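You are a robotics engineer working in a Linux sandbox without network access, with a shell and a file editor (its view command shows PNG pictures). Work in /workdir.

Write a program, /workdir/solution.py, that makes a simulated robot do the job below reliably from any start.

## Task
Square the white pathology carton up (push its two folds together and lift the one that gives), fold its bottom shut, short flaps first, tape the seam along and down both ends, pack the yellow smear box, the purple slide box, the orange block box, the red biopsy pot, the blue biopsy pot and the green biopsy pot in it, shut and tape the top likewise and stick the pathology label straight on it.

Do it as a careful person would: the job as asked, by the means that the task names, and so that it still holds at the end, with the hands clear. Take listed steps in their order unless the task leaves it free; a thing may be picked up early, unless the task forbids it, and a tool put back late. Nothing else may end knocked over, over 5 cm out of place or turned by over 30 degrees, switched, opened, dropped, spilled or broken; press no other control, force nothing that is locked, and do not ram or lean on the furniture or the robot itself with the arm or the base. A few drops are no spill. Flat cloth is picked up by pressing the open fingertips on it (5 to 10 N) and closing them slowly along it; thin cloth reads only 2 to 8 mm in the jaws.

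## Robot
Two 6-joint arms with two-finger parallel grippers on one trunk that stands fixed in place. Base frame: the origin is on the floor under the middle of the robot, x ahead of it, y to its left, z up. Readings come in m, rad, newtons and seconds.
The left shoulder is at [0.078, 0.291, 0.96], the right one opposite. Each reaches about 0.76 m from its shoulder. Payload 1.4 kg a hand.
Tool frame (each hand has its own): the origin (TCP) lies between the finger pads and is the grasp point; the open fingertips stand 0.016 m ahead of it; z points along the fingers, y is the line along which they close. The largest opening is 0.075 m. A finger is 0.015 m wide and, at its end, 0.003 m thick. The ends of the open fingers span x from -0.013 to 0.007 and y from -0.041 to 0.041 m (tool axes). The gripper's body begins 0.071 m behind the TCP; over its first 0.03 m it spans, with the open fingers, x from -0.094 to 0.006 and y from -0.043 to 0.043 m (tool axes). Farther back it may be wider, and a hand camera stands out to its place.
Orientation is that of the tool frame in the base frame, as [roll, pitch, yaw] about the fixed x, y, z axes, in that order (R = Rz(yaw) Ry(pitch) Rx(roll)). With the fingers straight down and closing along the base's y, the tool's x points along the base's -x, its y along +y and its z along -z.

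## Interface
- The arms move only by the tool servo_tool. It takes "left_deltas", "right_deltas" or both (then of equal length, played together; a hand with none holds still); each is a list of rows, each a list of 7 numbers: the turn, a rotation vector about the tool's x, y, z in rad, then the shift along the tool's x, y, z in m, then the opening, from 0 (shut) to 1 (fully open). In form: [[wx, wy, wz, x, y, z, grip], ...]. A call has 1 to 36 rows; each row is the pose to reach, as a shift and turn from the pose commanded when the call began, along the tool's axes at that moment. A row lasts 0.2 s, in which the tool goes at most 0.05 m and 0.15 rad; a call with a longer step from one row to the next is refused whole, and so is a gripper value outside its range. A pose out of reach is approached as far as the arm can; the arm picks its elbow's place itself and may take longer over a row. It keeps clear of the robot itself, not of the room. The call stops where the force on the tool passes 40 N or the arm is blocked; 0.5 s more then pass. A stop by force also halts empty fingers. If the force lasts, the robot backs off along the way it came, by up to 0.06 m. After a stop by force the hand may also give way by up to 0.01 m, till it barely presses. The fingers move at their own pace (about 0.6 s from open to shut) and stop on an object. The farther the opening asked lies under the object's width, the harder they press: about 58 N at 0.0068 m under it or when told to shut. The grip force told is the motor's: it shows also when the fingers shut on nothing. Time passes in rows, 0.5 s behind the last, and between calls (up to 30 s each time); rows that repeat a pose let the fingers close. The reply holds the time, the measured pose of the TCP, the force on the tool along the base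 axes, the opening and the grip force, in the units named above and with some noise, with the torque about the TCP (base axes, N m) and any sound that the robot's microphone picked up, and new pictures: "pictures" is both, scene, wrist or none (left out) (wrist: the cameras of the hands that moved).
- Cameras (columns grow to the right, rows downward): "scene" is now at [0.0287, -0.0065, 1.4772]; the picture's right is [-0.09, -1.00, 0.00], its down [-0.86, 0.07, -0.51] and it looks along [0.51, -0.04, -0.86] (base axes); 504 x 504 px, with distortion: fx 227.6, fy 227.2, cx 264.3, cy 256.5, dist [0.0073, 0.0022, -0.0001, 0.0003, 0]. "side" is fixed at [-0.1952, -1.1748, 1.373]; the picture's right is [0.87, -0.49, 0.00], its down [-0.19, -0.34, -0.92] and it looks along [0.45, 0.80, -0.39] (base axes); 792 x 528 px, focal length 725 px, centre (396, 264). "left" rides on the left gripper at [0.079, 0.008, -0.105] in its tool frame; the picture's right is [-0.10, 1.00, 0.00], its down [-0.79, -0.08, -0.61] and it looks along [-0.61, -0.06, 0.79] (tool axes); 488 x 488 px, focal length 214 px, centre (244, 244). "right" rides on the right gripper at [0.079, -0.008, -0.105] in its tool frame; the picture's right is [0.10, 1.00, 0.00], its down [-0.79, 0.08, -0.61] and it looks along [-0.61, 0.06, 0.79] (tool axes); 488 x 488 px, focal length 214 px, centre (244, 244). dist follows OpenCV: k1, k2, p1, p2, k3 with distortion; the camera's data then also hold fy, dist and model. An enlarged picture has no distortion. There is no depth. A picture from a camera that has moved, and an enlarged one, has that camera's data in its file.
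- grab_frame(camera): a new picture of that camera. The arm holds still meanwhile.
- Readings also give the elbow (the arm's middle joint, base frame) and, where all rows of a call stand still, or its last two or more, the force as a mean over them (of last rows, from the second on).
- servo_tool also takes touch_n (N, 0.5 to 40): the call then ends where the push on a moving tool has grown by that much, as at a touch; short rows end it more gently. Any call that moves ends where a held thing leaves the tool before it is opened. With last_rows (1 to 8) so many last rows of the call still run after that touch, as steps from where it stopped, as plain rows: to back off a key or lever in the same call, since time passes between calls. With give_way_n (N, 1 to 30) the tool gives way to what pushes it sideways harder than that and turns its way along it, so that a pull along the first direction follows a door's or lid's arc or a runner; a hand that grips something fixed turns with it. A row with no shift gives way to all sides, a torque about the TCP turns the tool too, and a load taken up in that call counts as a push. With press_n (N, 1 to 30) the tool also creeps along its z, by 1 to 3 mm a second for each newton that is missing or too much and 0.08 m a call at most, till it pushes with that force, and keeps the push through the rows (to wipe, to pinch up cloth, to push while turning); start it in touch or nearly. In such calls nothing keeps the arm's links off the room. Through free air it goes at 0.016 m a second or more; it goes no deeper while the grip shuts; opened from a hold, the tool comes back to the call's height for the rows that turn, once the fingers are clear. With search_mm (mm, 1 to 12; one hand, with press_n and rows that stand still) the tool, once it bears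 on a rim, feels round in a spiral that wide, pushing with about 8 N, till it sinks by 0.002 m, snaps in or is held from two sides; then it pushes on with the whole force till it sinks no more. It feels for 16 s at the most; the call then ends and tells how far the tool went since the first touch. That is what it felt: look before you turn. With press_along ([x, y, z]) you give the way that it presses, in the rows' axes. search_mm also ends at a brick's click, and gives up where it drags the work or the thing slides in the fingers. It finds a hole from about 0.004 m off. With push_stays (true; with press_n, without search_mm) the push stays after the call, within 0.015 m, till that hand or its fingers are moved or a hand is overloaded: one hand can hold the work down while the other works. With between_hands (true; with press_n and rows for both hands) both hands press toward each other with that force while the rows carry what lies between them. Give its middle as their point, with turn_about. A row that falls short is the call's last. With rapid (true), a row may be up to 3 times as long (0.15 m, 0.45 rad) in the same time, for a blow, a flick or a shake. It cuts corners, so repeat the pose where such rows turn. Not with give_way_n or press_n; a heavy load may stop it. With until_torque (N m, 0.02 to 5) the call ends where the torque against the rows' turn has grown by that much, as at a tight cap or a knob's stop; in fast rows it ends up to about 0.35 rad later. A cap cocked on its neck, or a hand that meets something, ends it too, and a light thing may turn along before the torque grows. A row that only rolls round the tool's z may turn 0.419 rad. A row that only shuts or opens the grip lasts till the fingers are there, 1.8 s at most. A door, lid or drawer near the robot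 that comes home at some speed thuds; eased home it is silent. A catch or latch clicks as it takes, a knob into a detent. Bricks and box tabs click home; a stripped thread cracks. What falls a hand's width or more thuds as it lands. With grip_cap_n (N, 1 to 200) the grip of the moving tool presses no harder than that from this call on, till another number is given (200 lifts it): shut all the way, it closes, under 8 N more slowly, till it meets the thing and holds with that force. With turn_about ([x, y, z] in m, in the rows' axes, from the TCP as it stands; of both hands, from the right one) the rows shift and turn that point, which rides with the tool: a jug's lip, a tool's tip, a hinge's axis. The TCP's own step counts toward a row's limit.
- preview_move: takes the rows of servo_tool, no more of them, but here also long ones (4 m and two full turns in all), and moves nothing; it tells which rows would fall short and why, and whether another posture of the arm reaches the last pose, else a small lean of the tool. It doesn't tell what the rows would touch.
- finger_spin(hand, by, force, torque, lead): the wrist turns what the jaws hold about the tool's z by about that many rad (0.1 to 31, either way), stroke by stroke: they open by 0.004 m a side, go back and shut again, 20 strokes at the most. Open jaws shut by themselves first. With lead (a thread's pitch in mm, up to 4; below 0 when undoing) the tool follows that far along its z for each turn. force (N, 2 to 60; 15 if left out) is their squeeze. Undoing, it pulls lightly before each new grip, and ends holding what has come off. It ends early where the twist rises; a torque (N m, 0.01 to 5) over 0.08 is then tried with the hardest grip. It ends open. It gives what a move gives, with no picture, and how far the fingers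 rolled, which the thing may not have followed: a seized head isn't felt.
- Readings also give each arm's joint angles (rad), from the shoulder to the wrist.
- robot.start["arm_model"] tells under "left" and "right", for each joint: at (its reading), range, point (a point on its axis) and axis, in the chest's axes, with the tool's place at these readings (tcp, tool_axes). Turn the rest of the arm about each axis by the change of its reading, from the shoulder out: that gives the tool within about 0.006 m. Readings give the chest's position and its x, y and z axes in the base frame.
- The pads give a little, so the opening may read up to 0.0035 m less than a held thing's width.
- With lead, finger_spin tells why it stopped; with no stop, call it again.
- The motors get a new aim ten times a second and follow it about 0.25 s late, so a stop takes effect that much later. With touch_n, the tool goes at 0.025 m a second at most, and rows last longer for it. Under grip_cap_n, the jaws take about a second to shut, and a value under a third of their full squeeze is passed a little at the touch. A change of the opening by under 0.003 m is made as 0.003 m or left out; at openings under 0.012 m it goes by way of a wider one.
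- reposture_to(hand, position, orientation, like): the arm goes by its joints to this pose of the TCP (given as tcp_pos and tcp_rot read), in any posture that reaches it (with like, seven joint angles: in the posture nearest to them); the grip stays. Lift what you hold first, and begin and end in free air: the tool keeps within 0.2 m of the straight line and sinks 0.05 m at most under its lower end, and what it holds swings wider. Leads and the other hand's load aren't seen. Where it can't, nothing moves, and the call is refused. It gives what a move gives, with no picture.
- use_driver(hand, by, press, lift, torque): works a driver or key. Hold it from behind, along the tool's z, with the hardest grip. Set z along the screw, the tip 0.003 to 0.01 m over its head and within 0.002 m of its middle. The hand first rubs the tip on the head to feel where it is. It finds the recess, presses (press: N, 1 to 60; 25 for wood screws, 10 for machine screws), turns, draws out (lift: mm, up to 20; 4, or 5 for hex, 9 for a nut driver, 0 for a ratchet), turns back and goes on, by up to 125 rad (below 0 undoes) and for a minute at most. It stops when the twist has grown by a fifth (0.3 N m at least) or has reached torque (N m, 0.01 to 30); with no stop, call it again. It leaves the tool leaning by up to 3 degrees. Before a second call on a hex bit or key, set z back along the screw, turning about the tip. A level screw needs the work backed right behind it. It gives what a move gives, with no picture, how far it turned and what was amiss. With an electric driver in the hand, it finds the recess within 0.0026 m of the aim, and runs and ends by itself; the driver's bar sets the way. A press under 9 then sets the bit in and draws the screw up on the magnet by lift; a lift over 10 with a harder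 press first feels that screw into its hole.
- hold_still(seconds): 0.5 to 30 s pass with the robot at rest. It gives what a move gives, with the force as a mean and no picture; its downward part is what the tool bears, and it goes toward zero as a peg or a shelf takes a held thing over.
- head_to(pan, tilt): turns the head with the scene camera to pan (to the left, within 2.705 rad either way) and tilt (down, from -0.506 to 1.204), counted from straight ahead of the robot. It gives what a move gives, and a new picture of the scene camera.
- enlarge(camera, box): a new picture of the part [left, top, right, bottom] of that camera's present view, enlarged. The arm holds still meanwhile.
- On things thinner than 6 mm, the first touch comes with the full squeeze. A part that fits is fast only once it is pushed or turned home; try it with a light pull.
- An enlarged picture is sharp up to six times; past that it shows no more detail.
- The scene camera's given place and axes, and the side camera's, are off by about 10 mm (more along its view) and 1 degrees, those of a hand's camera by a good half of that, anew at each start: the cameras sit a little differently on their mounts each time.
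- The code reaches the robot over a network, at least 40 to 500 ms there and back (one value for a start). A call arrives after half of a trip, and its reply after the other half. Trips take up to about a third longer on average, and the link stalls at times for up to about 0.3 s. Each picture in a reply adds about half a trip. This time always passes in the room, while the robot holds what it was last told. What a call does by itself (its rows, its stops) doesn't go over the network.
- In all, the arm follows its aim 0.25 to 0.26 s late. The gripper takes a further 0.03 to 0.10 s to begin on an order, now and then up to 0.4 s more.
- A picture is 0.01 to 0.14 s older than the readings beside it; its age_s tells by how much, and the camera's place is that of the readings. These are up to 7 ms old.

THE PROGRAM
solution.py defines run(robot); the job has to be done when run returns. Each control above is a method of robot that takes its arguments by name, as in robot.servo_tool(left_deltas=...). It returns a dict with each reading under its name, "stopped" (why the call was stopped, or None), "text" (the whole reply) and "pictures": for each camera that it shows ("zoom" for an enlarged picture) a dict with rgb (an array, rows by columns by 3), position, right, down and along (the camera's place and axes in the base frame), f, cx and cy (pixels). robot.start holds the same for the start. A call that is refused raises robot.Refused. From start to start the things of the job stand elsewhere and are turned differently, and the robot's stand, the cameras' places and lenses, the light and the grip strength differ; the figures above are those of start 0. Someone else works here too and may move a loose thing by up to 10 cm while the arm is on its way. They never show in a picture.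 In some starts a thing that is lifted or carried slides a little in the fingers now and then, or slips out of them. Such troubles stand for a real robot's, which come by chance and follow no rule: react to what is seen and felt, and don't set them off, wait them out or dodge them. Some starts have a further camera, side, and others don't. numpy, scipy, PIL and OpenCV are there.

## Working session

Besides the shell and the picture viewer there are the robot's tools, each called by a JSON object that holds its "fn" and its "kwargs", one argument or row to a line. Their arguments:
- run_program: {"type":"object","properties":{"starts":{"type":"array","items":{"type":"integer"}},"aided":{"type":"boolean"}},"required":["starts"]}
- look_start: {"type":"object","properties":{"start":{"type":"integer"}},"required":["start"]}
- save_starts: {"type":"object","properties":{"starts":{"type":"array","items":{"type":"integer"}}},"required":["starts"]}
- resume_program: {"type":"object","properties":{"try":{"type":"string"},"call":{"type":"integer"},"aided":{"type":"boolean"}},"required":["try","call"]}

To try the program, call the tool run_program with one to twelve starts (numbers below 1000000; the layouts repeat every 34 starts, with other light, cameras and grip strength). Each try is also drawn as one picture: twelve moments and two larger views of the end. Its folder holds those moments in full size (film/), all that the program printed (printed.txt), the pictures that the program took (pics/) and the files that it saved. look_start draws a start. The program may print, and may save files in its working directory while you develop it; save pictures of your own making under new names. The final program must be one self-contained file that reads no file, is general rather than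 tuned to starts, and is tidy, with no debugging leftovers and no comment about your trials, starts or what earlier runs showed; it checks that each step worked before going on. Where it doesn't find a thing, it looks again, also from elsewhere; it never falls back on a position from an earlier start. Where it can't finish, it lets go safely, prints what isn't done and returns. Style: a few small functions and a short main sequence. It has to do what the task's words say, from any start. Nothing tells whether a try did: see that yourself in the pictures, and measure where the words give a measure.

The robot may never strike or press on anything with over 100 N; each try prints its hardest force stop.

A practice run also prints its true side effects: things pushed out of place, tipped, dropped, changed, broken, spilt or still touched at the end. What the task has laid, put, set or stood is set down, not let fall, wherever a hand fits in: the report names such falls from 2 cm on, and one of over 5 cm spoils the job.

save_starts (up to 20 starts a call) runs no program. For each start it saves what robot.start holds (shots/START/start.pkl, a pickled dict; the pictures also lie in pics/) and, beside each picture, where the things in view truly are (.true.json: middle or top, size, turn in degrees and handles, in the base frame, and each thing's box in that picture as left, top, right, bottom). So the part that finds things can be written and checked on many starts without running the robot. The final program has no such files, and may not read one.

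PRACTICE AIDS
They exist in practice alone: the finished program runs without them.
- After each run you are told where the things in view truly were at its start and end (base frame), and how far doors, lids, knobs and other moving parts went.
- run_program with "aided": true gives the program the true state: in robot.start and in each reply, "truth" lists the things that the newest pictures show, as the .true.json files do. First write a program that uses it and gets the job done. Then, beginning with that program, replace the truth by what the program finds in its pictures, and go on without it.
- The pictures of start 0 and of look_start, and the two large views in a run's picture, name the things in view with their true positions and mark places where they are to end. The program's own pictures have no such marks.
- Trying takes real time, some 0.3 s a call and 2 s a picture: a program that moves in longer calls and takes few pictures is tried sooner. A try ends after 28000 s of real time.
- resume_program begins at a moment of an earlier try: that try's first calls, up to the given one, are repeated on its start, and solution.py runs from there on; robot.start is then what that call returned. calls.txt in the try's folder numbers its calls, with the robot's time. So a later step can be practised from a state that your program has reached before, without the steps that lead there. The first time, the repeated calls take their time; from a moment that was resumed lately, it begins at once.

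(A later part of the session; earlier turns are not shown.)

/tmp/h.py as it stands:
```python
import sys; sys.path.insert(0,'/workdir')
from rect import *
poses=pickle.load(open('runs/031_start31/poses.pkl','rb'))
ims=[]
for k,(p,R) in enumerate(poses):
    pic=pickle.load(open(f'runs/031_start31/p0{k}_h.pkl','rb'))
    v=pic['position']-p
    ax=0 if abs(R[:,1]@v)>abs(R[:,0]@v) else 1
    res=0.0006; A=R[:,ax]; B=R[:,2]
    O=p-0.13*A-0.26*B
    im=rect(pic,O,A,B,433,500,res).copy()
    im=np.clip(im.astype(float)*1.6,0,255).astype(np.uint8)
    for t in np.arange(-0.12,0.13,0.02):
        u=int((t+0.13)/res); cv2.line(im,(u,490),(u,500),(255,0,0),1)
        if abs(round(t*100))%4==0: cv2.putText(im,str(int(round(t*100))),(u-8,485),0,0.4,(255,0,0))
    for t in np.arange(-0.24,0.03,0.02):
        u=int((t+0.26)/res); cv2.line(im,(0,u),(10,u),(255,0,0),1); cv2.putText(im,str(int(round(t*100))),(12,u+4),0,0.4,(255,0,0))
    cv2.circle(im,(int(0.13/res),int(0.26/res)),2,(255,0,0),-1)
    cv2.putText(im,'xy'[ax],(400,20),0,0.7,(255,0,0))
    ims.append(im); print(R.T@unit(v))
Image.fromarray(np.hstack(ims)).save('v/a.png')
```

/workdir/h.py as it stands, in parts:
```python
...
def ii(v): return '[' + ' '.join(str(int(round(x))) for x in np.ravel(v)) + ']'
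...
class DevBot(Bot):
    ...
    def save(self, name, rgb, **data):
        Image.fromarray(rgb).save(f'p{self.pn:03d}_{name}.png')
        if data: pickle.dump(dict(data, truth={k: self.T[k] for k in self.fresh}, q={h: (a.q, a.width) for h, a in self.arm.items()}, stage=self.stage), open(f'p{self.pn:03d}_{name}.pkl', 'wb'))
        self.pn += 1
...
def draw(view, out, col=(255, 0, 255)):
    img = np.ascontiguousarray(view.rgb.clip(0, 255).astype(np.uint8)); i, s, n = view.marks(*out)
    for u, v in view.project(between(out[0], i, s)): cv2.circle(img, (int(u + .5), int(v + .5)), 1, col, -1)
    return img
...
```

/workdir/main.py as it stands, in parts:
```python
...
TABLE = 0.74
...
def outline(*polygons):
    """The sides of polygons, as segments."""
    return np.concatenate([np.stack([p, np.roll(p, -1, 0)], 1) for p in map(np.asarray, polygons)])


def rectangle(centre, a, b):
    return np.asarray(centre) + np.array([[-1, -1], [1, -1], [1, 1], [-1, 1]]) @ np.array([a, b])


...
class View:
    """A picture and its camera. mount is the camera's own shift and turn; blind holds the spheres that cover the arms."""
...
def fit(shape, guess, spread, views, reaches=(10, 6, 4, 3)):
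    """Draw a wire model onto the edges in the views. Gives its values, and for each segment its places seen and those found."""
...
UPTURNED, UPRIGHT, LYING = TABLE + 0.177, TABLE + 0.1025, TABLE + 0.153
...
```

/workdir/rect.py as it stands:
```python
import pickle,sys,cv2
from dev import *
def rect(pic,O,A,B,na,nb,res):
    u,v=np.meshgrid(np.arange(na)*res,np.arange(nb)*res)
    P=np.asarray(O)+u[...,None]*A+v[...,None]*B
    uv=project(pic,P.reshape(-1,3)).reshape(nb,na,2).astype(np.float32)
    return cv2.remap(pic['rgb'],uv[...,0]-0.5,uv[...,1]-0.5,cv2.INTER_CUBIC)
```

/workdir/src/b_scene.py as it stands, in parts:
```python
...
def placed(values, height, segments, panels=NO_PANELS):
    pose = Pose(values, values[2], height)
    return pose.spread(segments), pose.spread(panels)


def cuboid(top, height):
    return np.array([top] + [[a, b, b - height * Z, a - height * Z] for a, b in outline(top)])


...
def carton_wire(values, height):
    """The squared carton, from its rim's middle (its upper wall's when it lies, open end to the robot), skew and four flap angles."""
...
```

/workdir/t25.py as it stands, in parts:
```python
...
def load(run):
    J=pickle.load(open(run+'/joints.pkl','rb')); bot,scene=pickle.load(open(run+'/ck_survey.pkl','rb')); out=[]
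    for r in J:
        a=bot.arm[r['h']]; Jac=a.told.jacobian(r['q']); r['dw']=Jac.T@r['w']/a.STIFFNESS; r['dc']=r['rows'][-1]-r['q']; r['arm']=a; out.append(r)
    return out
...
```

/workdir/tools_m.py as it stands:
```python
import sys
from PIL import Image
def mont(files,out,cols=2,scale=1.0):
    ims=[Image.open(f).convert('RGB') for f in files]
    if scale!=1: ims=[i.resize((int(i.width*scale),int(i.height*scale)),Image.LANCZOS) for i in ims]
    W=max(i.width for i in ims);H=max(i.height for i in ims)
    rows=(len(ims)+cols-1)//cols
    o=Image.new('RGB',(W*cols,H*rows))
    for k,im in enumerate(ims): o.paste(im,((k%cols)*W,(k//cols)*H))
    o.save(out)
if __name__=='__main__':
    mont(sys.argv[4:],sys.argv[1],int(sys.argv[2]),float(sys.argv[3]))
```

```bash
cd /workdir && for s in 40 66; do echo == $s; grep -B12 -A10 "RETRY.*stand" runs/110_start$s/log.txt | cut -c1-200 | head -40; done; grep -n "label" runs/110_start60/log.txt | cut -c1-160
```

```text
== 40
   stand right [-1, 42, 0, 0] 0.0076
   29 carried  bbf=-1 btf=0 bw=94 lw=86 rbf=-0 rtf=-0 rw=86 [0.437, 0.072, 0.742] -91.0 0 r[2 -2 3]
   fit 30 carton2 0.16/393 [455 28 13 1 3 0 78 1] lbf=0
   fit 31 carton2 0.56/398 [398 66 -1 -2 -2 23 4 5] lbf=0
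   fit 32 carton2 0.57/379 [226 77 0 -4 69 -5 2 6] lbf=0
   fit 33 carton2 0.55/398 [398 66 -1 -2 -2 23 4 5] lbf=0
   fit 34 carton2 0.55/395 [398 66 -1 -2 -2 24 4 5] lbf=0
   fit 35 carton2 0.56/377 [225 79 0 -5 69 -3 -1 5] lbf=0
   fit 36 carton2 0.57/395 [398 66 -1 -2 -2 23 4 5] lbf=0
   fit 37 carton2 0.57/398 [399 66 -1 0 -2 22 4 4] lbf=0
   fit 38 carton2 0.54/379 [226 74 0 -2 71 -6 2 6] lbf=0
   fit 39 carton2 0.57/398 [398 66 -1 -2 -2 23 4 5] lbf=0
   RETRY 277 stand stand_up:1381 overturn:1339 the carton has not turned over
   stand right [-1, 55, 0, 0] 0.008
   43 carried  bbf=-1 btf=0 bw=97 fbf=0 lbf=0 lw=83 rbf=-0 [0.332, -0.018, 0.868] -72.0 60 r[0 -2 -5]

== stand 308
   48 ploughed  bbf=1 fbf=0 lbf=0 ltf=0 lw=89 rbf=78 rw=89 [0.358, -0.014, 0.866] -71.0 90 r[1 -10 2]
   51 ploughed  bbf=1 fbf=-0 lbf=86 lw=87 rbf=39 rtf=-0 rw=87 [0.359, -0.013, 0.866] -69.0 90 l[-2 3 -2]
   54 overfolded  bw=93 lbf=149 ltf=0 lw=87 rbf=145 rtf=-0 rw=87 [0.359, -0.014, 0.866] -69.0 90 l[-7 13 -9] r[2 -14 -8]

== shorts 363
   fit 56 tape gun 0.99/149 [337 -268 -12] 
== 66

== square 191
   stand right [-1, 42, -20, 0] 0.0052
   22 carried  bbf=-1 btf=0 bw=91 rbf=-0 rtf=-0 rw=89 [0.454, 0.125, 0.742] -106.0 0 l[0 2 9]
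   fit 23 carton2 0.17/414 [425 -15 26 2 -9 6 -13 78] lbf=0 lw=89
   fit 24 carton2 0.55/419 [463 114 -16 -1 28 33 99 -5] lbf=0
   fit 25 carton2 0.60/455 [371 105 76 -2 -16 15 -8 -4] lbf=0
   fit 26 carton2 0.53/440 [464 114 -16 -1 -7 33 98 -10] lbf=0
   fit 27 carton2 0.56/419 [463 114 -16 -1 28 33 98 -5] lbf=0
   fit 28 carton2 0.59/455 [371 105 76 -2 -16 15 -9 -4] lbf=0
   fit 29 carton2 0.50/440 [464 114 -16 0 -6 33 98 -10] lbf=0
   fit 30 carton2 0.63/377 [396 134 -16 0 102 33 98 -7] lbf=0
   RETRY 235 stand stand_up:1381 overturn:1339 the carton has not turned over
   stand right [-1, 55, -20, 0] 0.005600000000000001
   34 carried  bbf=-4 bw=97 fbf=-0 lbf=0 lw=83 rbf=-0 rw=83 [0.337, -0.018, 0.865] -69.0 57 l[0 -3 -4] r[-4 -1 -4]
   fit 35 carton2 0.41/463 [402 5 17 3 -16 1 -6 -1] 
   fit 36 carton2 0.58/400 [646 58 -6 -2 48 11 42 0] 

== stand 274
   way 7 left [1, 1, 48]
   44 ploughed  bbf=-2 fbf=0 lbf=1 ltf=0 lw=87 rbf=88 rw=87 [0.349, -0.022, 0.866] -68.0 90 l[-3 0 -4] r[-4 -2 -5]
   47 ploughed  bbf=-2 bw=93 fbf=-1 lbf=88 lw=87 rbf=46 rw=87 [0.349, -0.023, 0.866] -64.0 90 l[-2 0 -2]
   50 overfolded  bw=92 lbf=149 ltf=0 lw=88 rbf=144 rtf=-0 rw=88 [0.349, -0.025, 0.866] -64.0 90 l[-9 13 -9] r[0 -18 -7]
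3:   fit 2 label 0.99/128 [395 -444 26] 
180:   fit 200 label 0.99/128 [395 -444 26] 
188:   [-0.001  0.     0.004] [-0.035 -0.006  0.005] {'name': 'pathology label', 'centre': [0.452, 0.031, 0.917], 'size': [0.076, 0.114, 0.0], 'yaw': 20.0, 'til
194:   {'name': 'pathology label', 'centre': [0.473, 0.03, 0.845], 'size': [0.076, 0.114, 0.0], 'yaw': 11.0, 'tilt': 0, 'foot_top_z': [0.845, 0.845]}
```

```bash
cd /workdir && for s in 40 66; do grep -E " stand " runs/110_start$s/trace.txt | head -14 | cut -c1-170; echo; done; grep -h -A1 "   stand " runs/110_start*/log.txt | cut -c1-150; python tools_m.py v/a.png 3 0.7 runs/110_start40/p02[7-9]*.png runs/110_start66/p02[0-2]*.png
```

```text
232 stand carry:1369 r[406 -98 1006]e[140 -166 104]F[0 0 0]w75 q[78 47 121 125 210 -18][-59 -14 -29 42 -20 3] 
233 stand carry:1369 r[266 68 901]e[0 0 -1]F[0 0 0]w75 q[136 61 149 84 229 -21][0 0 0 1 -1 0] 
236 stand carry:1369 r[269 68 900]e[-1 1 -2]F[0 0 0]w75 q[136 62 149 83 229 -22][0 0 0 0 -1 0] 
237 stand carry:1369 r[270 68 902]e[0 0 0]F[0 0 0]w75 q[136 61 149 83 231 -22][0 0 0 0 0 0] 
238 stand carry:1370 r[319 65 933]e[-1 -2 -2]F[0 0 0]w75 q[125 60 139 86 228 -36][0 0 1 0 0 0] 
239 stand carry:1371 r[319 65 935]e[-1 -1 0]F[0 0 0]w0 q[124 60 138 86 228 -37][0 0 1 0 0 0] 
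240 stand carry:1372 r[412 -8 1056]e[2 -2 3]F[0 0 0]w0 q[89 39 117 109 186 -104][0 -1 0 0 1 0] 
242 stand carry:1374 r[410 -7 1020]e[1 -1 -1]F[0 0 0]w0 q[89 37 133 95 185 -105][0 0 0 0 0 0] 
243 stand carry:1375 r[411 -6 1020]e[1 -1 -1]F[0 0 0]w30 q[89 36 134 95 185 -105][0 0 1 -1 0 0] 
244 stand carry:1376 r[496 25 978]e[-1 -1 -2]F[0 0 0]w30 q[79 85 70 116 177 -113][0 -1 3 -2 1 0] 
245 stand carry:1377 r[475 18 1054]e[2 1 20]F[0 0 0]w45 q[81 75 58 131 178 -112][0 -3 -2 -1 0 0] 
246 stand overturn:1336 r[470 14 1021]e[-3 -3 -14]F[0 0 0]w45 q[81 78 63 132 177 -112][0 0 4 0 0 0] 
247 stand overturn:1336 r[472 16 1039]e[-1 -1 5]F[0 0 0]w45 q[81 78 57 134 178 -112][0 0 -3 2 0 0] 
248 stand overturn:1336 r[402 -483 1088]e[152 87 88]F[0 0 0]w45 q[-42 38 91 146 166 -36][55 24 -65 32 8 -39] 

194 stand carry:1369 r[446 -20 1142]e[157 -188 240]F[0 0 0]w75 q[62 37 91 105 151 -23][-70 -49 -18 26 -75 3] 
195 stand carry:1369 r[292 168 897]e[3 -1 -5]F[0 0 0]w75 q[131 87 109 79 226 -27][-1 1 0 0 0 0] 
198 stand carry:1369 r[292 166 897]e[3 -3 -5]F[0 0 0]w75 q[131 87 109 79 227 -27][-1 1 1 0 0 -1] 
199 stand carry:1369 r[288 173 907]e[-1 4 5]F[0 0 0]w75 q[132 87 106 81 226 -25][0 0 -3 2 -1 1] 
200 stand carry:1369 r[289 168 901]e[-1 0 -1]F[0 0 0]w75 q[132 86 109 79 227 -26][0 0 1 -1 0 0] 
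201 stand carry:1370 r[335 157 933]e[-3 2 -2]F[0 0 0]w75 q[122 84 100 84 221 -37][0 1 -2 2 -1 0] 
202 stand carry:1371 r[335 158 940]e[-3 2 5]F[0 0 0]w0 q[122 83 99 85 221 -37][0 0 -3 3 -1 0] 
203 stand carry:1372 r[407 -5 1053]e[-2 0 1]F[0 0 0]w0 q[73 27 134 97 143 -121][0 0 -1 1 0 1] 
205 stand carry:1374 r[407 -4 1021]e[-2 1 1]F[0 0 0]w0 q[73 25 150 83 143 -122][0 0 0 0 -1 0] 
206 stand carry:1375 r[407 -4 1021]e[-2 2 1]F[0 0 0]w30 q[73 25 150 83 143 -122][0 0 0 0 0 1] 
207 stand carry:1376 r[492 28 982]e[-4 2 2]F[0 0 0]w30 q[65 71 93 103 136 -128][1 -1 1 0 0 0] 
208 stand carry:1377 r[475 3 1042]e[-6 5 11]F[0 0 0]w45 q[63 60 87 117 135 -129][1 -3 2 -1 0 1] 
209 stand overturn:1336 r[481 -3 1034]e[0 -1 3]F[0 0 0]w45 q[61 62 87 118 135 -132][0 -1 1 0 0 -1] 
210 stand overturn:1336 r[412 -443 1060]e[162 127 60]F[0 0 0]w45 q[-35 33 111 139 150 -51][58 17 -44 19 -8 -54] 

   stand right [-1, 55, -20, 0] 0.005600000000000001
   31 carried  bbf=-1 bw=98 fbf=0 lbf=0 lw=82 rbf=-0 rw=82 [0.333, -0.005, 0.87] -70.0 60 l[0 0 5] r[-2 -4 -1]
--
   stand right [-1, 55, 0, 0] 0.008
   85 carried  btf=1 fbf=90 ftf=-0 ltf=0 lw=90 rtf=-0 rw=90 [0.485, 0.019, 0.869] -70.0 120 l[-1 1 7] r[-2 -3 -7]
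--
   stand right [-1, 42, 0, 0] 0.0076
   29 carried  bbf=-1 btf=0 bw=94 lw=86 rbf=-0 rtf=-0 rw=86 [0.437, 0.072, 0.742] -91.0 0 r[2 -2 3]
--
   stand right [-1, 55, 0, 0] 0.008
   43 carried  bbf=-1 btf=0 bw=97 fbf=0 lbf=0 lw=83 rbf=-0 [0.332, -0.018, 0.868] -72.0 60 r[0 -2 -5]
--
   stand right [-1, 55, -20, 0] 0.005600000000000001
   24 carried  bbf=-9 bw=90 fbf=0 lbf=0 lw=90 rbf=0 rw=90 [0.354, -0.031, 0.859] -71.0 52 l[-3 1 -5] r[1 -2 -4]
--
   stand right [-1, 55, 0, 0] 0.008
   24 carried  bbf=-8 bw=94 fbf=0 lbf=0 lw=86 rbf=-0 rw=86 [0.346, -0.019, 0.864] -72.0 53 l[-1 2 -4] r[1 -3 -1]
--
   stand right [-1, 55, 0, 0] 0.008
   79 carried  btf=1 fbf=90 ftf=-0 ltf=0 lw=89 rtf=0 rw=89 [0.486, 0.019, 0.878] -72.0 120 l[1 5 5]
--
   stand right [-1, 55, -20, 0] 0.005600000000000001
   31 carried  bbf=-9 btf=0 bw=93 fbf=0 lbf=0 lw=87 rbf=-0 [0.35, 0.001, 0.858] -71.0 53 l[-1 3 8] r[2 -4 -6]
--
   stand right [-1, 55, 0, 0] 0.008
   102 carried  btf=1 fbf=90 ftf=-0 ltf=0 lw=89 rtf=0 rw=89 [0.485, 0.032, 0.868] -70.0 119 l[1 5 7] r[-2 -1 -6]
--
   stand right [-1, 55, -20, 0] 0.005600000000000001
   24 carried  bbf=-9 bw=94 fbf=0 lbf=-0 lw=86 rbf=-0 rw=86 [0.364, -0.026, 0.858] -82.0 53 l[-3 1 -4] r[0 -3 -5]
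--
   stand left [1, 55, -20, 0] 0.0054
   25 carried  bbf=-9 bw=92 fbf=0 lbf=-0 lw=88 rbf=0 rw=88 [0.378, -0.015, 0.859] -69.0 52 l[-1 -1 -6] r[-3 2 -3]
--
   stand right [-1, 55, -20, 0] 0.005600000000000001
   24 carried  bbf=-8 bw=94 fbf=0 lbf=0 lw=86 rbf=-0 rw=86 [0.364, -0.007, 0.861] -86.0 52 l[-2 0 -4]
--
   stand right [-1, 55, 0, 0] 0.008
   94 carried  btf=1 fbf=90 ftf=-0 ltf=0 lw=89 rtf=0 rw=89 [0.51, 0.003, 0.872] -85.0 120 r[-1 -1 -5]
--
   stand right [-1, 55, 0, 0] 0.008
   31 carried  bbf=-9 bw=94 fbf=0 lbf=0 lw=86 rbf=-0 rw=86 [0.352, -0.022, 0.861] -70.0 52 l[-4 -3 -8] r[1 -3 -2]
--
   stand right [-1, 55, 0, 0] 0.008
   90 carried  btf=1 fbf=90 ftf=-0 ltf=0 lw=89 rtf=0 rw=89 [0.487, 0.024, 0.871] -69.0 119 l[-2 -2 -1] r[-1 -1 -5]
--
   stand right [-1, 55, 0, 0] 0.008
   31 carried  bbf=-8 bw=97 fbf=0 lbf=0 lw=83 rbf=-0 rw=83 [0.345, -0.01, 0.862] -70.0 52 l[-3 -2 -4]
--
   stand right [-1, 55, 0, 0] 0.008
   86 carried  btf=1 fbf=90 ftf=-0 ltf=0 lw=89 rtf=0 rw=89 [0.482, 0.024, 0.869] -70.0 119 l[2 3 3] r[-4 -1 -5]
--
   stand right [-1, 42, -20, 0] 0.0052
   22 carried  bbf=-1 btf=0 bw=91 rbf=-0 rtf=-0 rw=89 [0.454, 0.125, 0.742] -106.0 0 l[0 2 9]
--
   stand right [-1, 55, -20, 0] 0.005600000000000001
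   34 carried  bbf=-4 bw=97 fbf=-0 lbf=0 lw=83 rbf=-0 rw=83 [0.337, -0.018, 0.865] -69.0 57 l[0 -3 -4] r[-4 -1 -4]
--
   stand right [-1, 55, 0, 0] 0.008
   94 carried  btf=1 fbf=90 ftf=-0 ltf=0 lw=89 rtf=-0 rw=89 [0.481, 0.025, 0.867] -68.0 119 l[-6 -3 -3] r[-5 -2 -9]
--
   stand right [-1, 55, 0, 0] 0.008
   24 carried  bbf=-1 bw=93 fbf=0 lbf=-0 lw=87 rbf=-0 rw=87 [0.355, -0.049, 0.866] -71.0 61 l[-1 -1 8] r[1 0 -5]
--
   stand right [-1, 55, 0, 0] 0.008
   75 carried  btf=1 fbf=90 ftf=-0 ltf=-0 lw=89 rtf=0 rw=89 [0.514, 0.012, 0.87] -70.0 119 l[-6 0 3] r[-5 0 -5]
```

View /workdir/v/a.png

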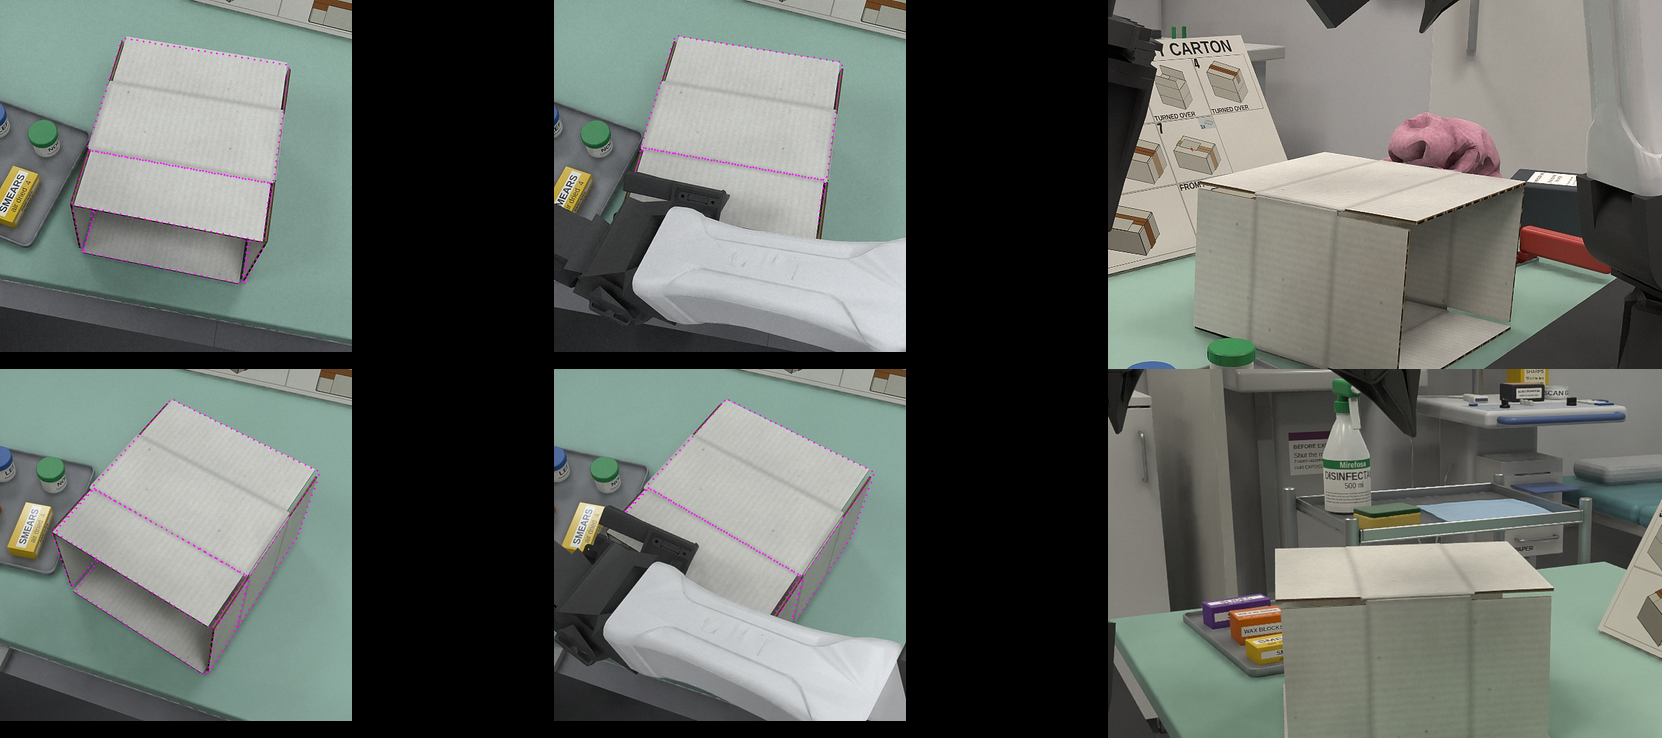

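```bash
cd /workdir && for f in runs/110_start*/log.txt runs/109_start*/log.txt; do awk -v f=${f:5:12} '/carton2/{b=b" "substr($0, index($0,"carton2")+8, 4)} /^== /{if ($2 ~ /^(square|stand|stand2|tipover)$/ && b!="") printf "%s %s:%s\n", f, $2, b; b=""}' $f; done
```

```text
110_start39/ tipover: 0.64 0.59 0.61 0.39 0.65
110_start40/ stand: 0.16 0.56 0.57 0.55 0.55 0.56 0.57 0.57 0.54 0.57
110_start43/ stand: 0.58
110_start49/ stand: 0.59
110_start49/ tipover: 0.68 0.66
110_start49/ stand2: 0.65
110_start54/ stand: 0.56
110_start54/ tipover: 0.68
110_start55/ stand: 0.51
110_start57/ stand: 0.41 0.51
110_start59/ stand: 0.43
110_start59/ tipover: 0.63 0.45 0.28 0.41 0.34 0.47 0.53 0.31 0.44 0.45 0.38 0.40
110_start60/ stand: 0.59
110_start60/ tipover: 0.69 0.64 0.64 0.55 0.45 0.70
110_start62/ stand: 0.59
110_start62/ tipover: 0.68 0.65
110_start66/ stand: 0.17 0.55 0.60 0.53 0.56 0.59 0.50 0.63 0.41 0.58
110_start66/ tipover: 0.67 0.58 0.59 0.57 0.58 0.69
110_start67/ tipover: 0.62
109_start0/l stand: 0.37
109_start0/l tipover: 0.64 0.65 0.63 0.43 0.67
109_start12/ stand: 0.57
109_start12/ tipover: 0.66
109_start2/l stand: 0.55
109_start2/l tipover: 0.65 0.68
109_start26/ tipover: 0.67 0.58 0.65
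109_start33/ stand: 0.37
109_start33/ tipover: 0.66
109_start5/l stand: 0.61 0.61
109_start5/l tipover: 0.65 0.67
109_start9/l stand: 0.53
109_start9/l tipover: 0.63
```

```bash
cd /workdir && cat > s18.py <<'E'
import pickle, sys, glob, h
from h import *
P = builtins.print
def shut_wire(values, height):
    faces = cuboid(rectangle((0, 0, 0.002), (0.0775, 0, 0), (0, 0.1125, 0)), height - TABLE + 0.002)
    tape = rectangle((0, 0, 0.002), (0.024, 0, 0), (0, 0.1125, 0))
    return placed(values, height, np.vstack([outline(*faces), outline(tape)[1::2]]), faces)
ims = []
for f in sorted(glob.glob('runs/110_start*/p*_fit_carton2.pkl')):
    D = pickle.load(open(f, 'rb'))
    if D['stage'] not in ('tipover', 'turn', 'stick', 'rub') or D['box'].top[2] == LYING: continue
    view = View(dict(D['pic'], rgb=D['pic']['rgb'] * D['gains']['scene']), D['mount']['scene'], D['blind']); H = D['box'].top[2]; out = []
    for wire, guess, spread in ((lambda v: carton_wire(v, H), np.r_[D['values'][:3], 0, 90, 90, 90, 90], [0.005, 0.005, 2, 2, 3, 3, 3, 3]),
                                (lambda v: carton_wire(v, H), np.r_[D['values'][:3], 0, 90, 120, 90, 120], [0.005, 0.005, 2, 2, 3, 3, 3, 3]),
                                (lambda v: shut_wire(v, H), D['values'][:3], [0.005, 0.005, 2])):
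        v, seen, found = fit(wire, guess, spread, [view], (7, 4, 3)); out.append(f'{found.sum() / (seen.sum() + 10):.2f}/{seen.sum():.0f} ' + ii(v[:3] * [1000, 1000, 10]))
    P(f[12:24], D['stage'], *out); ims.append(draw(view, wire(v)))
    if len(ims) > 59: break
Image.fromarray(np.vstack([np.hstack(ims[k:k + 20:5]) for k in (0, 20, 40)])).resize((1500, 1125)).save('v/a.png')
E
OMP_NUM_THREADS=1 python s18.py
```

```text
rt39/p074_fi tipover 0.59/440 [511 -36 555] 0.64/372 [511 -36 555] 0.78/341 [511 -35 556]
rt39/p075_fi tipover 0.51/179 [512 -33 552] 0.56/146 [512 -33 553] 0.79/121 [508 -33 554]
rt39/p076_fi tipover 0.52/182 [512 -33 552] 0.60/146 [513 -34 553] 0.80/122 [508 -33 554]
rt39/p077_fi tipover 0.30/118 [378 193 2] 0.26/92 [377 191 -2] 0.30/83 [375 190 -4]
rt39/p078_fi tipover 0.53/184 [512 -34 553] 0.58/146 [512 -34 553] 0.79/122 [508 -33 554]
rt39/p190_fi turn 0.57/395 [526 -7 602] 0.64/334 [526 -7 602] 0.85/307 [527 -7 603]
rt39/p191_fi turn 0.51/192 [527 -4 603] 0.56/149 [527 -5 604] 0.77/128 [525 -6 603]
rt39/p192_fi turn 0.52/192 [527 -4 602] 0.54/148 [527 -4 603] 0.77/128 [525 -6 603]
rt39/p193_fi turn 0.33/152 [404 -379 933] 0.37/128 [405 -379 934] 0.38/123 [402 -379 934]
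rt39/p194_fi turn 0.51/195 [527 -4 602] 0.57/151 [527 -5 603] 0.77/128 [525 -6 603]
rt39/p195_fi turn 0.59/399 [526 -7 602] 0.65/338 [526 -7 602] 0.85/308 [527 -7 603]
rt39/p198_fi turn 0.61/372 [474 40 171] 0.67/322 [473 40 173] 0.90/294 [474 39 175]
rt39/p204_fi stick 0.57/390 [474 40 171] 0.65/322 [473 40 173] 0.89/294 [474 39 175]
rt39/p205_fi stick 0.66/225 [473 40 171] 0.67/199 [473 40 173] 0.86/173 [474 39 177]
rt39/p208_fi rub 0.71/356 [473 39 173] 0.80/308 [473 39 175] 0.88/292 [473 37 177]
rt39/p210_fi rub 0.66/255 [473 38 174] 0.69/224 [473 38 175] 0.85/206 [474 37 176]
rt39/p213_fi rub 0.71/354 [485 52 80] 0.76/305 [485 52 82] 0.83/290 [485 51 82]
rt43/p072_fi tipover 0.59/413 [568 19 1011] 0.65/346 [567 19 1011] 0.81/282 [567 19 1007]
rt43/p083_fi tipover 0.59/418 [568 19 1011] 0.66/349 [566 19 1012] 0.82/283 [567 19 1007]
rt43/p084_fi tipover 0.61/418 [566 19 1012] 0.66/349 [566 19 1012] 0.82/283 [567 19 1007]
rt43/p095_fi tipover 0.60/418 [568 19 1011] 0.66/349 [566 19 1012] 0.83/283 [567 19 1007]
rt43/p096_fi tipover 0.62/418 [566 19 1012] 0.66/349 [566 19 1012] 0.81/283 [567 19 1007]
rt43/p107_fi tipover 0.60/418 [567 19 1011] 0.67/349 [566 19 1011] 0.82/283 [567 19 1007]
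rt43/p108_fi tipover 0.61/418 [566 19 1012] 0.67/349 [566 19 1012] 0.82/283 [567 19 1007]
rt43/p119_fi tipover 0.63/417 [566 19 1011] 0.66/349 [566 19 1012] 0.82/283 [567 19 1007]
rt43/p120_fi tipover 0.60/418 [568 19 1011] 0.67/349 [568 19 1011] 0.82/283 [567 19 1007]
rt43/p131_fi tipover 0.59/418 [568 19 1011] 0.66/349 [568 19 1011] 0.84/283 [567 19 1006]
rt43/p132_fi tipover 0.61/418 [567 19 1011] 0.69/349 [566 19 1012] 0.84/283 [567 19 1006]
rt43/p143_fi tipover 0.61/418 [568 19 1011] 0.67/349 [568 19 1011] 0.84/283 [568 19 1006]
rt49/p071_fi tipover 0.60/442 [512 -35 574] 0.66/374 [512 -35 574] 0.80/339 [513 -36 581]
rt49/p072_fi tipover 0.53/174 [512 -33 578] 0.68/138 [512 -33 578] 0.75/117 [509 -33 579]
rt49/p184_fi turn 0.54/399 [505 -33 548] 0.62/341 [505 -33 549] 0.89/312 [506 -32 550]
rt49/p185_fi turn 0.52/225 [508 -33 536] 0.59/175 [508 -33 538] 0.80/150 [505 -32 549]
rt49/p188_fi turn 0.51/414 [493 -1 183] 0.55/348 [493 -1 185] 0.87/310 [493 0 185]
rt49/p194_fi stick 0.52/409 [492 2 183] 0.57/341 [492 2 183] 0.90/309 [493 2 184]
rt49/p195_fi stick 0.66/259 [492 2 186] 0.70/230 [492 2 185] 0.78/201 [492 1 181]
rt49/p198_fi rub 0.63/383 [493 -2 185] 0.74/327 [494 -1 185] 0.89/306 [493 -2 188]
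rt49/p200_fi rub 0.72/267 [492 -2 187] 0.71/235 [492 -2 187] 0.75/209 [492 -2 187]
rt49/p203_fi rub 0.65/343 [504 15 69] 0.72/308 [504 15 71] 0.84/290 [504 14 72]
rt54/p094_fi tipover 0.65/433 [502 -38 577] 0.73/367 [502 -38 577] 0.82/337 [502 -38 577]
rt54/p095_fi tipover 0.58/179 [503 -36 575] 0.60/144 [503 -36 576] 0.77/121 [500 -36 577]
rt54/p207_fi turn 0.61/403 [496 -42 533] 0.67/340 [496 -42 534] 0.86/312 [497 -42 534]
rt54/p208_fi turn 0.60/228 [499 -42 523] 0.70/177 [499 -42 524] 0.80/153 [500 -44 534]
rt54/p211_fi turn 0.62/413 [493 31 200] 0.67/348 [493 31 200] 0.88/309 [493 31 201]
rt54/p223_fi stick 0.62/415 [493 31 199] 0.70/350 [492 32 201] 0.88/310 [492 31 201]
rt54/p224_fi stick 0.69/253 [493 31 199] 0.71/230 [493 31 201] 0.88/199 [492 31 202]
rt54/p227_fi rub 0.66/418 [493 30 200] 0.71/353 [493 30 201] 0.87/310 [493 30 202]
rt54/p229_fi rub 0.70/273 [492 32 200] 0.70/239 [492 32 201] 0.85/214 [493 30 199]
rt54/p232_fi rub 0.63/368 [505 46 115] 0.68/318 [505 46 116] 0.87/290 [505 44 119]
rt59/p071_fi tipover 0.62/435 [504 -43 554] 0.67/368 [504 -43 554] 0.82/339 [504 -42 556]
rt59/p072_fi tipover 0.59/172 [505 -40 552] 0.67/138 [505 -40 553] 0.81/116 [502 -41 554]
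rt59/p073_fi tipover 0.35/33 [399 -18 95] 0.35/33 [399 -18 95] 0.35/33 [400 -16 94]
rt59/p074_fi tipover 0.65/215 [392 302 993] 0.65/174 [393 302 994] 0.56/155 [390 301 1001]
rt59/p085_fi tipover 0.60/431 [505 -43 553] 0.67/366 [505 -43 553] 0.84/339 [504 -42 556]
rt59/p086_fi tipover 0.65/434 [504 -43 554] 0.72/370 [504 -43 554] 0.82/339 [504 -42 556]
rt59/p087_fi tipover 0.61/173 [505 -40 550] 0.68/141 [505 -40 553] 0.81/116 [502 -40 554]
rt59/p201_fi turn 0.43/409 [510 -51 638] 0.47/344 [511 -51 639] 0.39/305 [511 -49 639]
rt59/p202_fi turn 0.64/388 [512 -40 704] 0.71/331 [512 -40 704] 0.87/305 [513 -39 705]
rt59/p203_fi turn 0.56/202 [514 -38 704] 0.65/155 [514 -38 705] 0.77/128 [512 -39 705]
rt59/p206_fi turn 0.54/416 [485 5 213] 0.64/348 [485 5 211] 0.83/318 [485 5 219]
```

View /workdir/v/a.png

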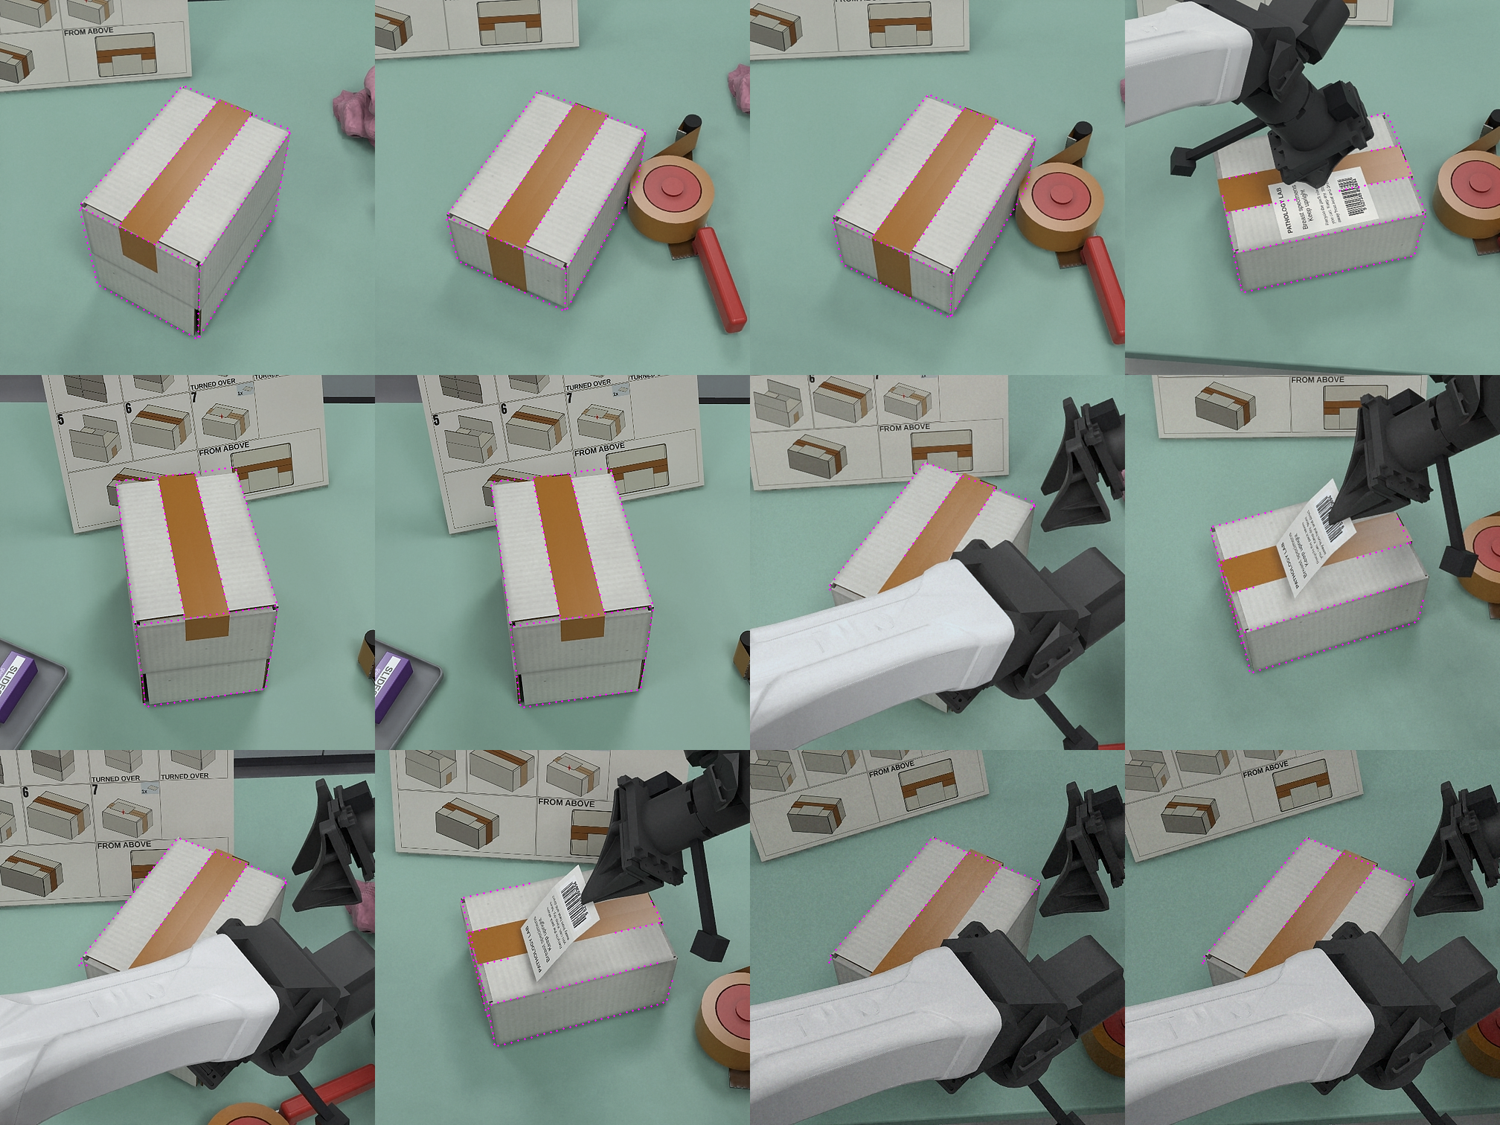

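```bash
cd /workdir && cat > s19.py <<'E'
import pickle, sys, glob, h, collections
from h import *
P = builtins.print
res = collections.defaultdict(list)
for d in sorted(glob.glob('runs/110_start*')):
  last = {}
  for f in sorted(glob.glob(d + '/p*_fit_carton2.pkl')):
    D = pickle.load(open(f, 'rb')); last[D['stage']] = D
    view = View(dict(D['pic'], rgb=D['pic']['rgb'] * D['gains']['scene']), D['mount']['scene'], D['blind']); H = D['box'].top[2]
    v, seen, found = fit(lambda v: carton_wire(v, H), D['values'], [0.005, 0.005, 2, 2, 3, 3, 3, 3], [view], (3,)); D['share'] = round(found.sum() / (seen.sum() + 10), 2)
    res[D['stage']].append(D['share'])
  P(d, {k: float(D['share']) for k, D in last.items() if k in ('square', 'stand', 'tipover', 'stand2')})
for k, v in res.items(): P(k, len(v), np.percentile(v, [0, 10, 25, 50, 90]).round(2))
E
OMP_NUM_THREADS=1 python s19.py
```

```text
runs/110_start39 {'square': 0.84, 'stand': 0.96, 'tipover': 0.8, 'stand2': 0.92}
runs/110_start40 {'square': 0.84, 'stand': 0.95}
runs/110_start43 {'square': 0.81, 'stand': 0.89, 'tipover': 0.66}
runs/110_start49 {'square': 0.86, 'stand': 0.91, 'tipover': 0.75, 'stand2': 0.91}
runs/110_start54 {'square': 0.88, 'stand': 0.92, 'tipover': 0.84, 'stand2': 0.92}
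runs/110_start55 {'square': 0.84, 'stand': 0.84}
runs/110_start57 {'square': 0.85, 'stand': 0.74}
runs/110_start59 {'square': 0.83, 'stand': 0.93, 'tipover': 0.78, 'stand2': 0.96}
runs/110_start60 {'square': 0.86, 'stand': 0.89, 'tipover': 0.84, 'stand2': 0.86}
runs/110_start62 {'square': 0.89, 'stand': 0.91, 'tipover': 0.83, 'stand2': 0.86}
runs/110_start66 {'square': 0.78, 'stand': 0.95, 'tipover': 0.86, 'stand2': 0.87}
runs/110_start67 {'square': 0.86, 'stand': 0.88, 'tipover': 0.75, 'stand2': 0.86}
square 12 [0.78 0.81 0.84 0.84 0.88]
stand 71 [0.16 0.51 0.56 0.79 0.91]
shorts 123 [0.79 0.87 0.89 0.91 0.94]
longs 108 [0.71 0.78 0.84 0.87 0.91]
tape 235 [0.19 0.35 0.51 0.68 0.8 ]
tipover 122 [0.25 0.37 0.42 0.5  0.72]
stand2 24 [0.59 0.71 0.76 0.8  0.92]
yellow 17 [0.79 0.84 0.85 0.88 0.94]
purple 14 [0.81 0.83 0.85 0.86 0.94]
orange 14 [0.81 0.81 0.84 0.87 0.94]
red 14 [0.79 0.85 0.86 0.87 0.92]
swap 28 [0.78 0.83 0.85 0.86 0.9 ]
shift 28 [0.74 0.8  0.84 0.87 0.92]
blue 14 [0.84 0.87 0.88 0.91 0.94]
green 17 [0.85 0.88 0.89 0.92 0.93]
shorts2 48 [0.79 0.85 0.88 0.91 0.93]
longs2 54 [0.67 0.73 0.77 0.87 0.91]
tape2 30 [0.64 0.65 0.73 0.76 0.88]
turn 23 [0.41 0.56 0.6  0.65 0.68]
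stick 10 [0.63 0.63 0.66 0.7  0.77]
rub 15 [0.65 0.67 0.72 0.74 0.77]
```

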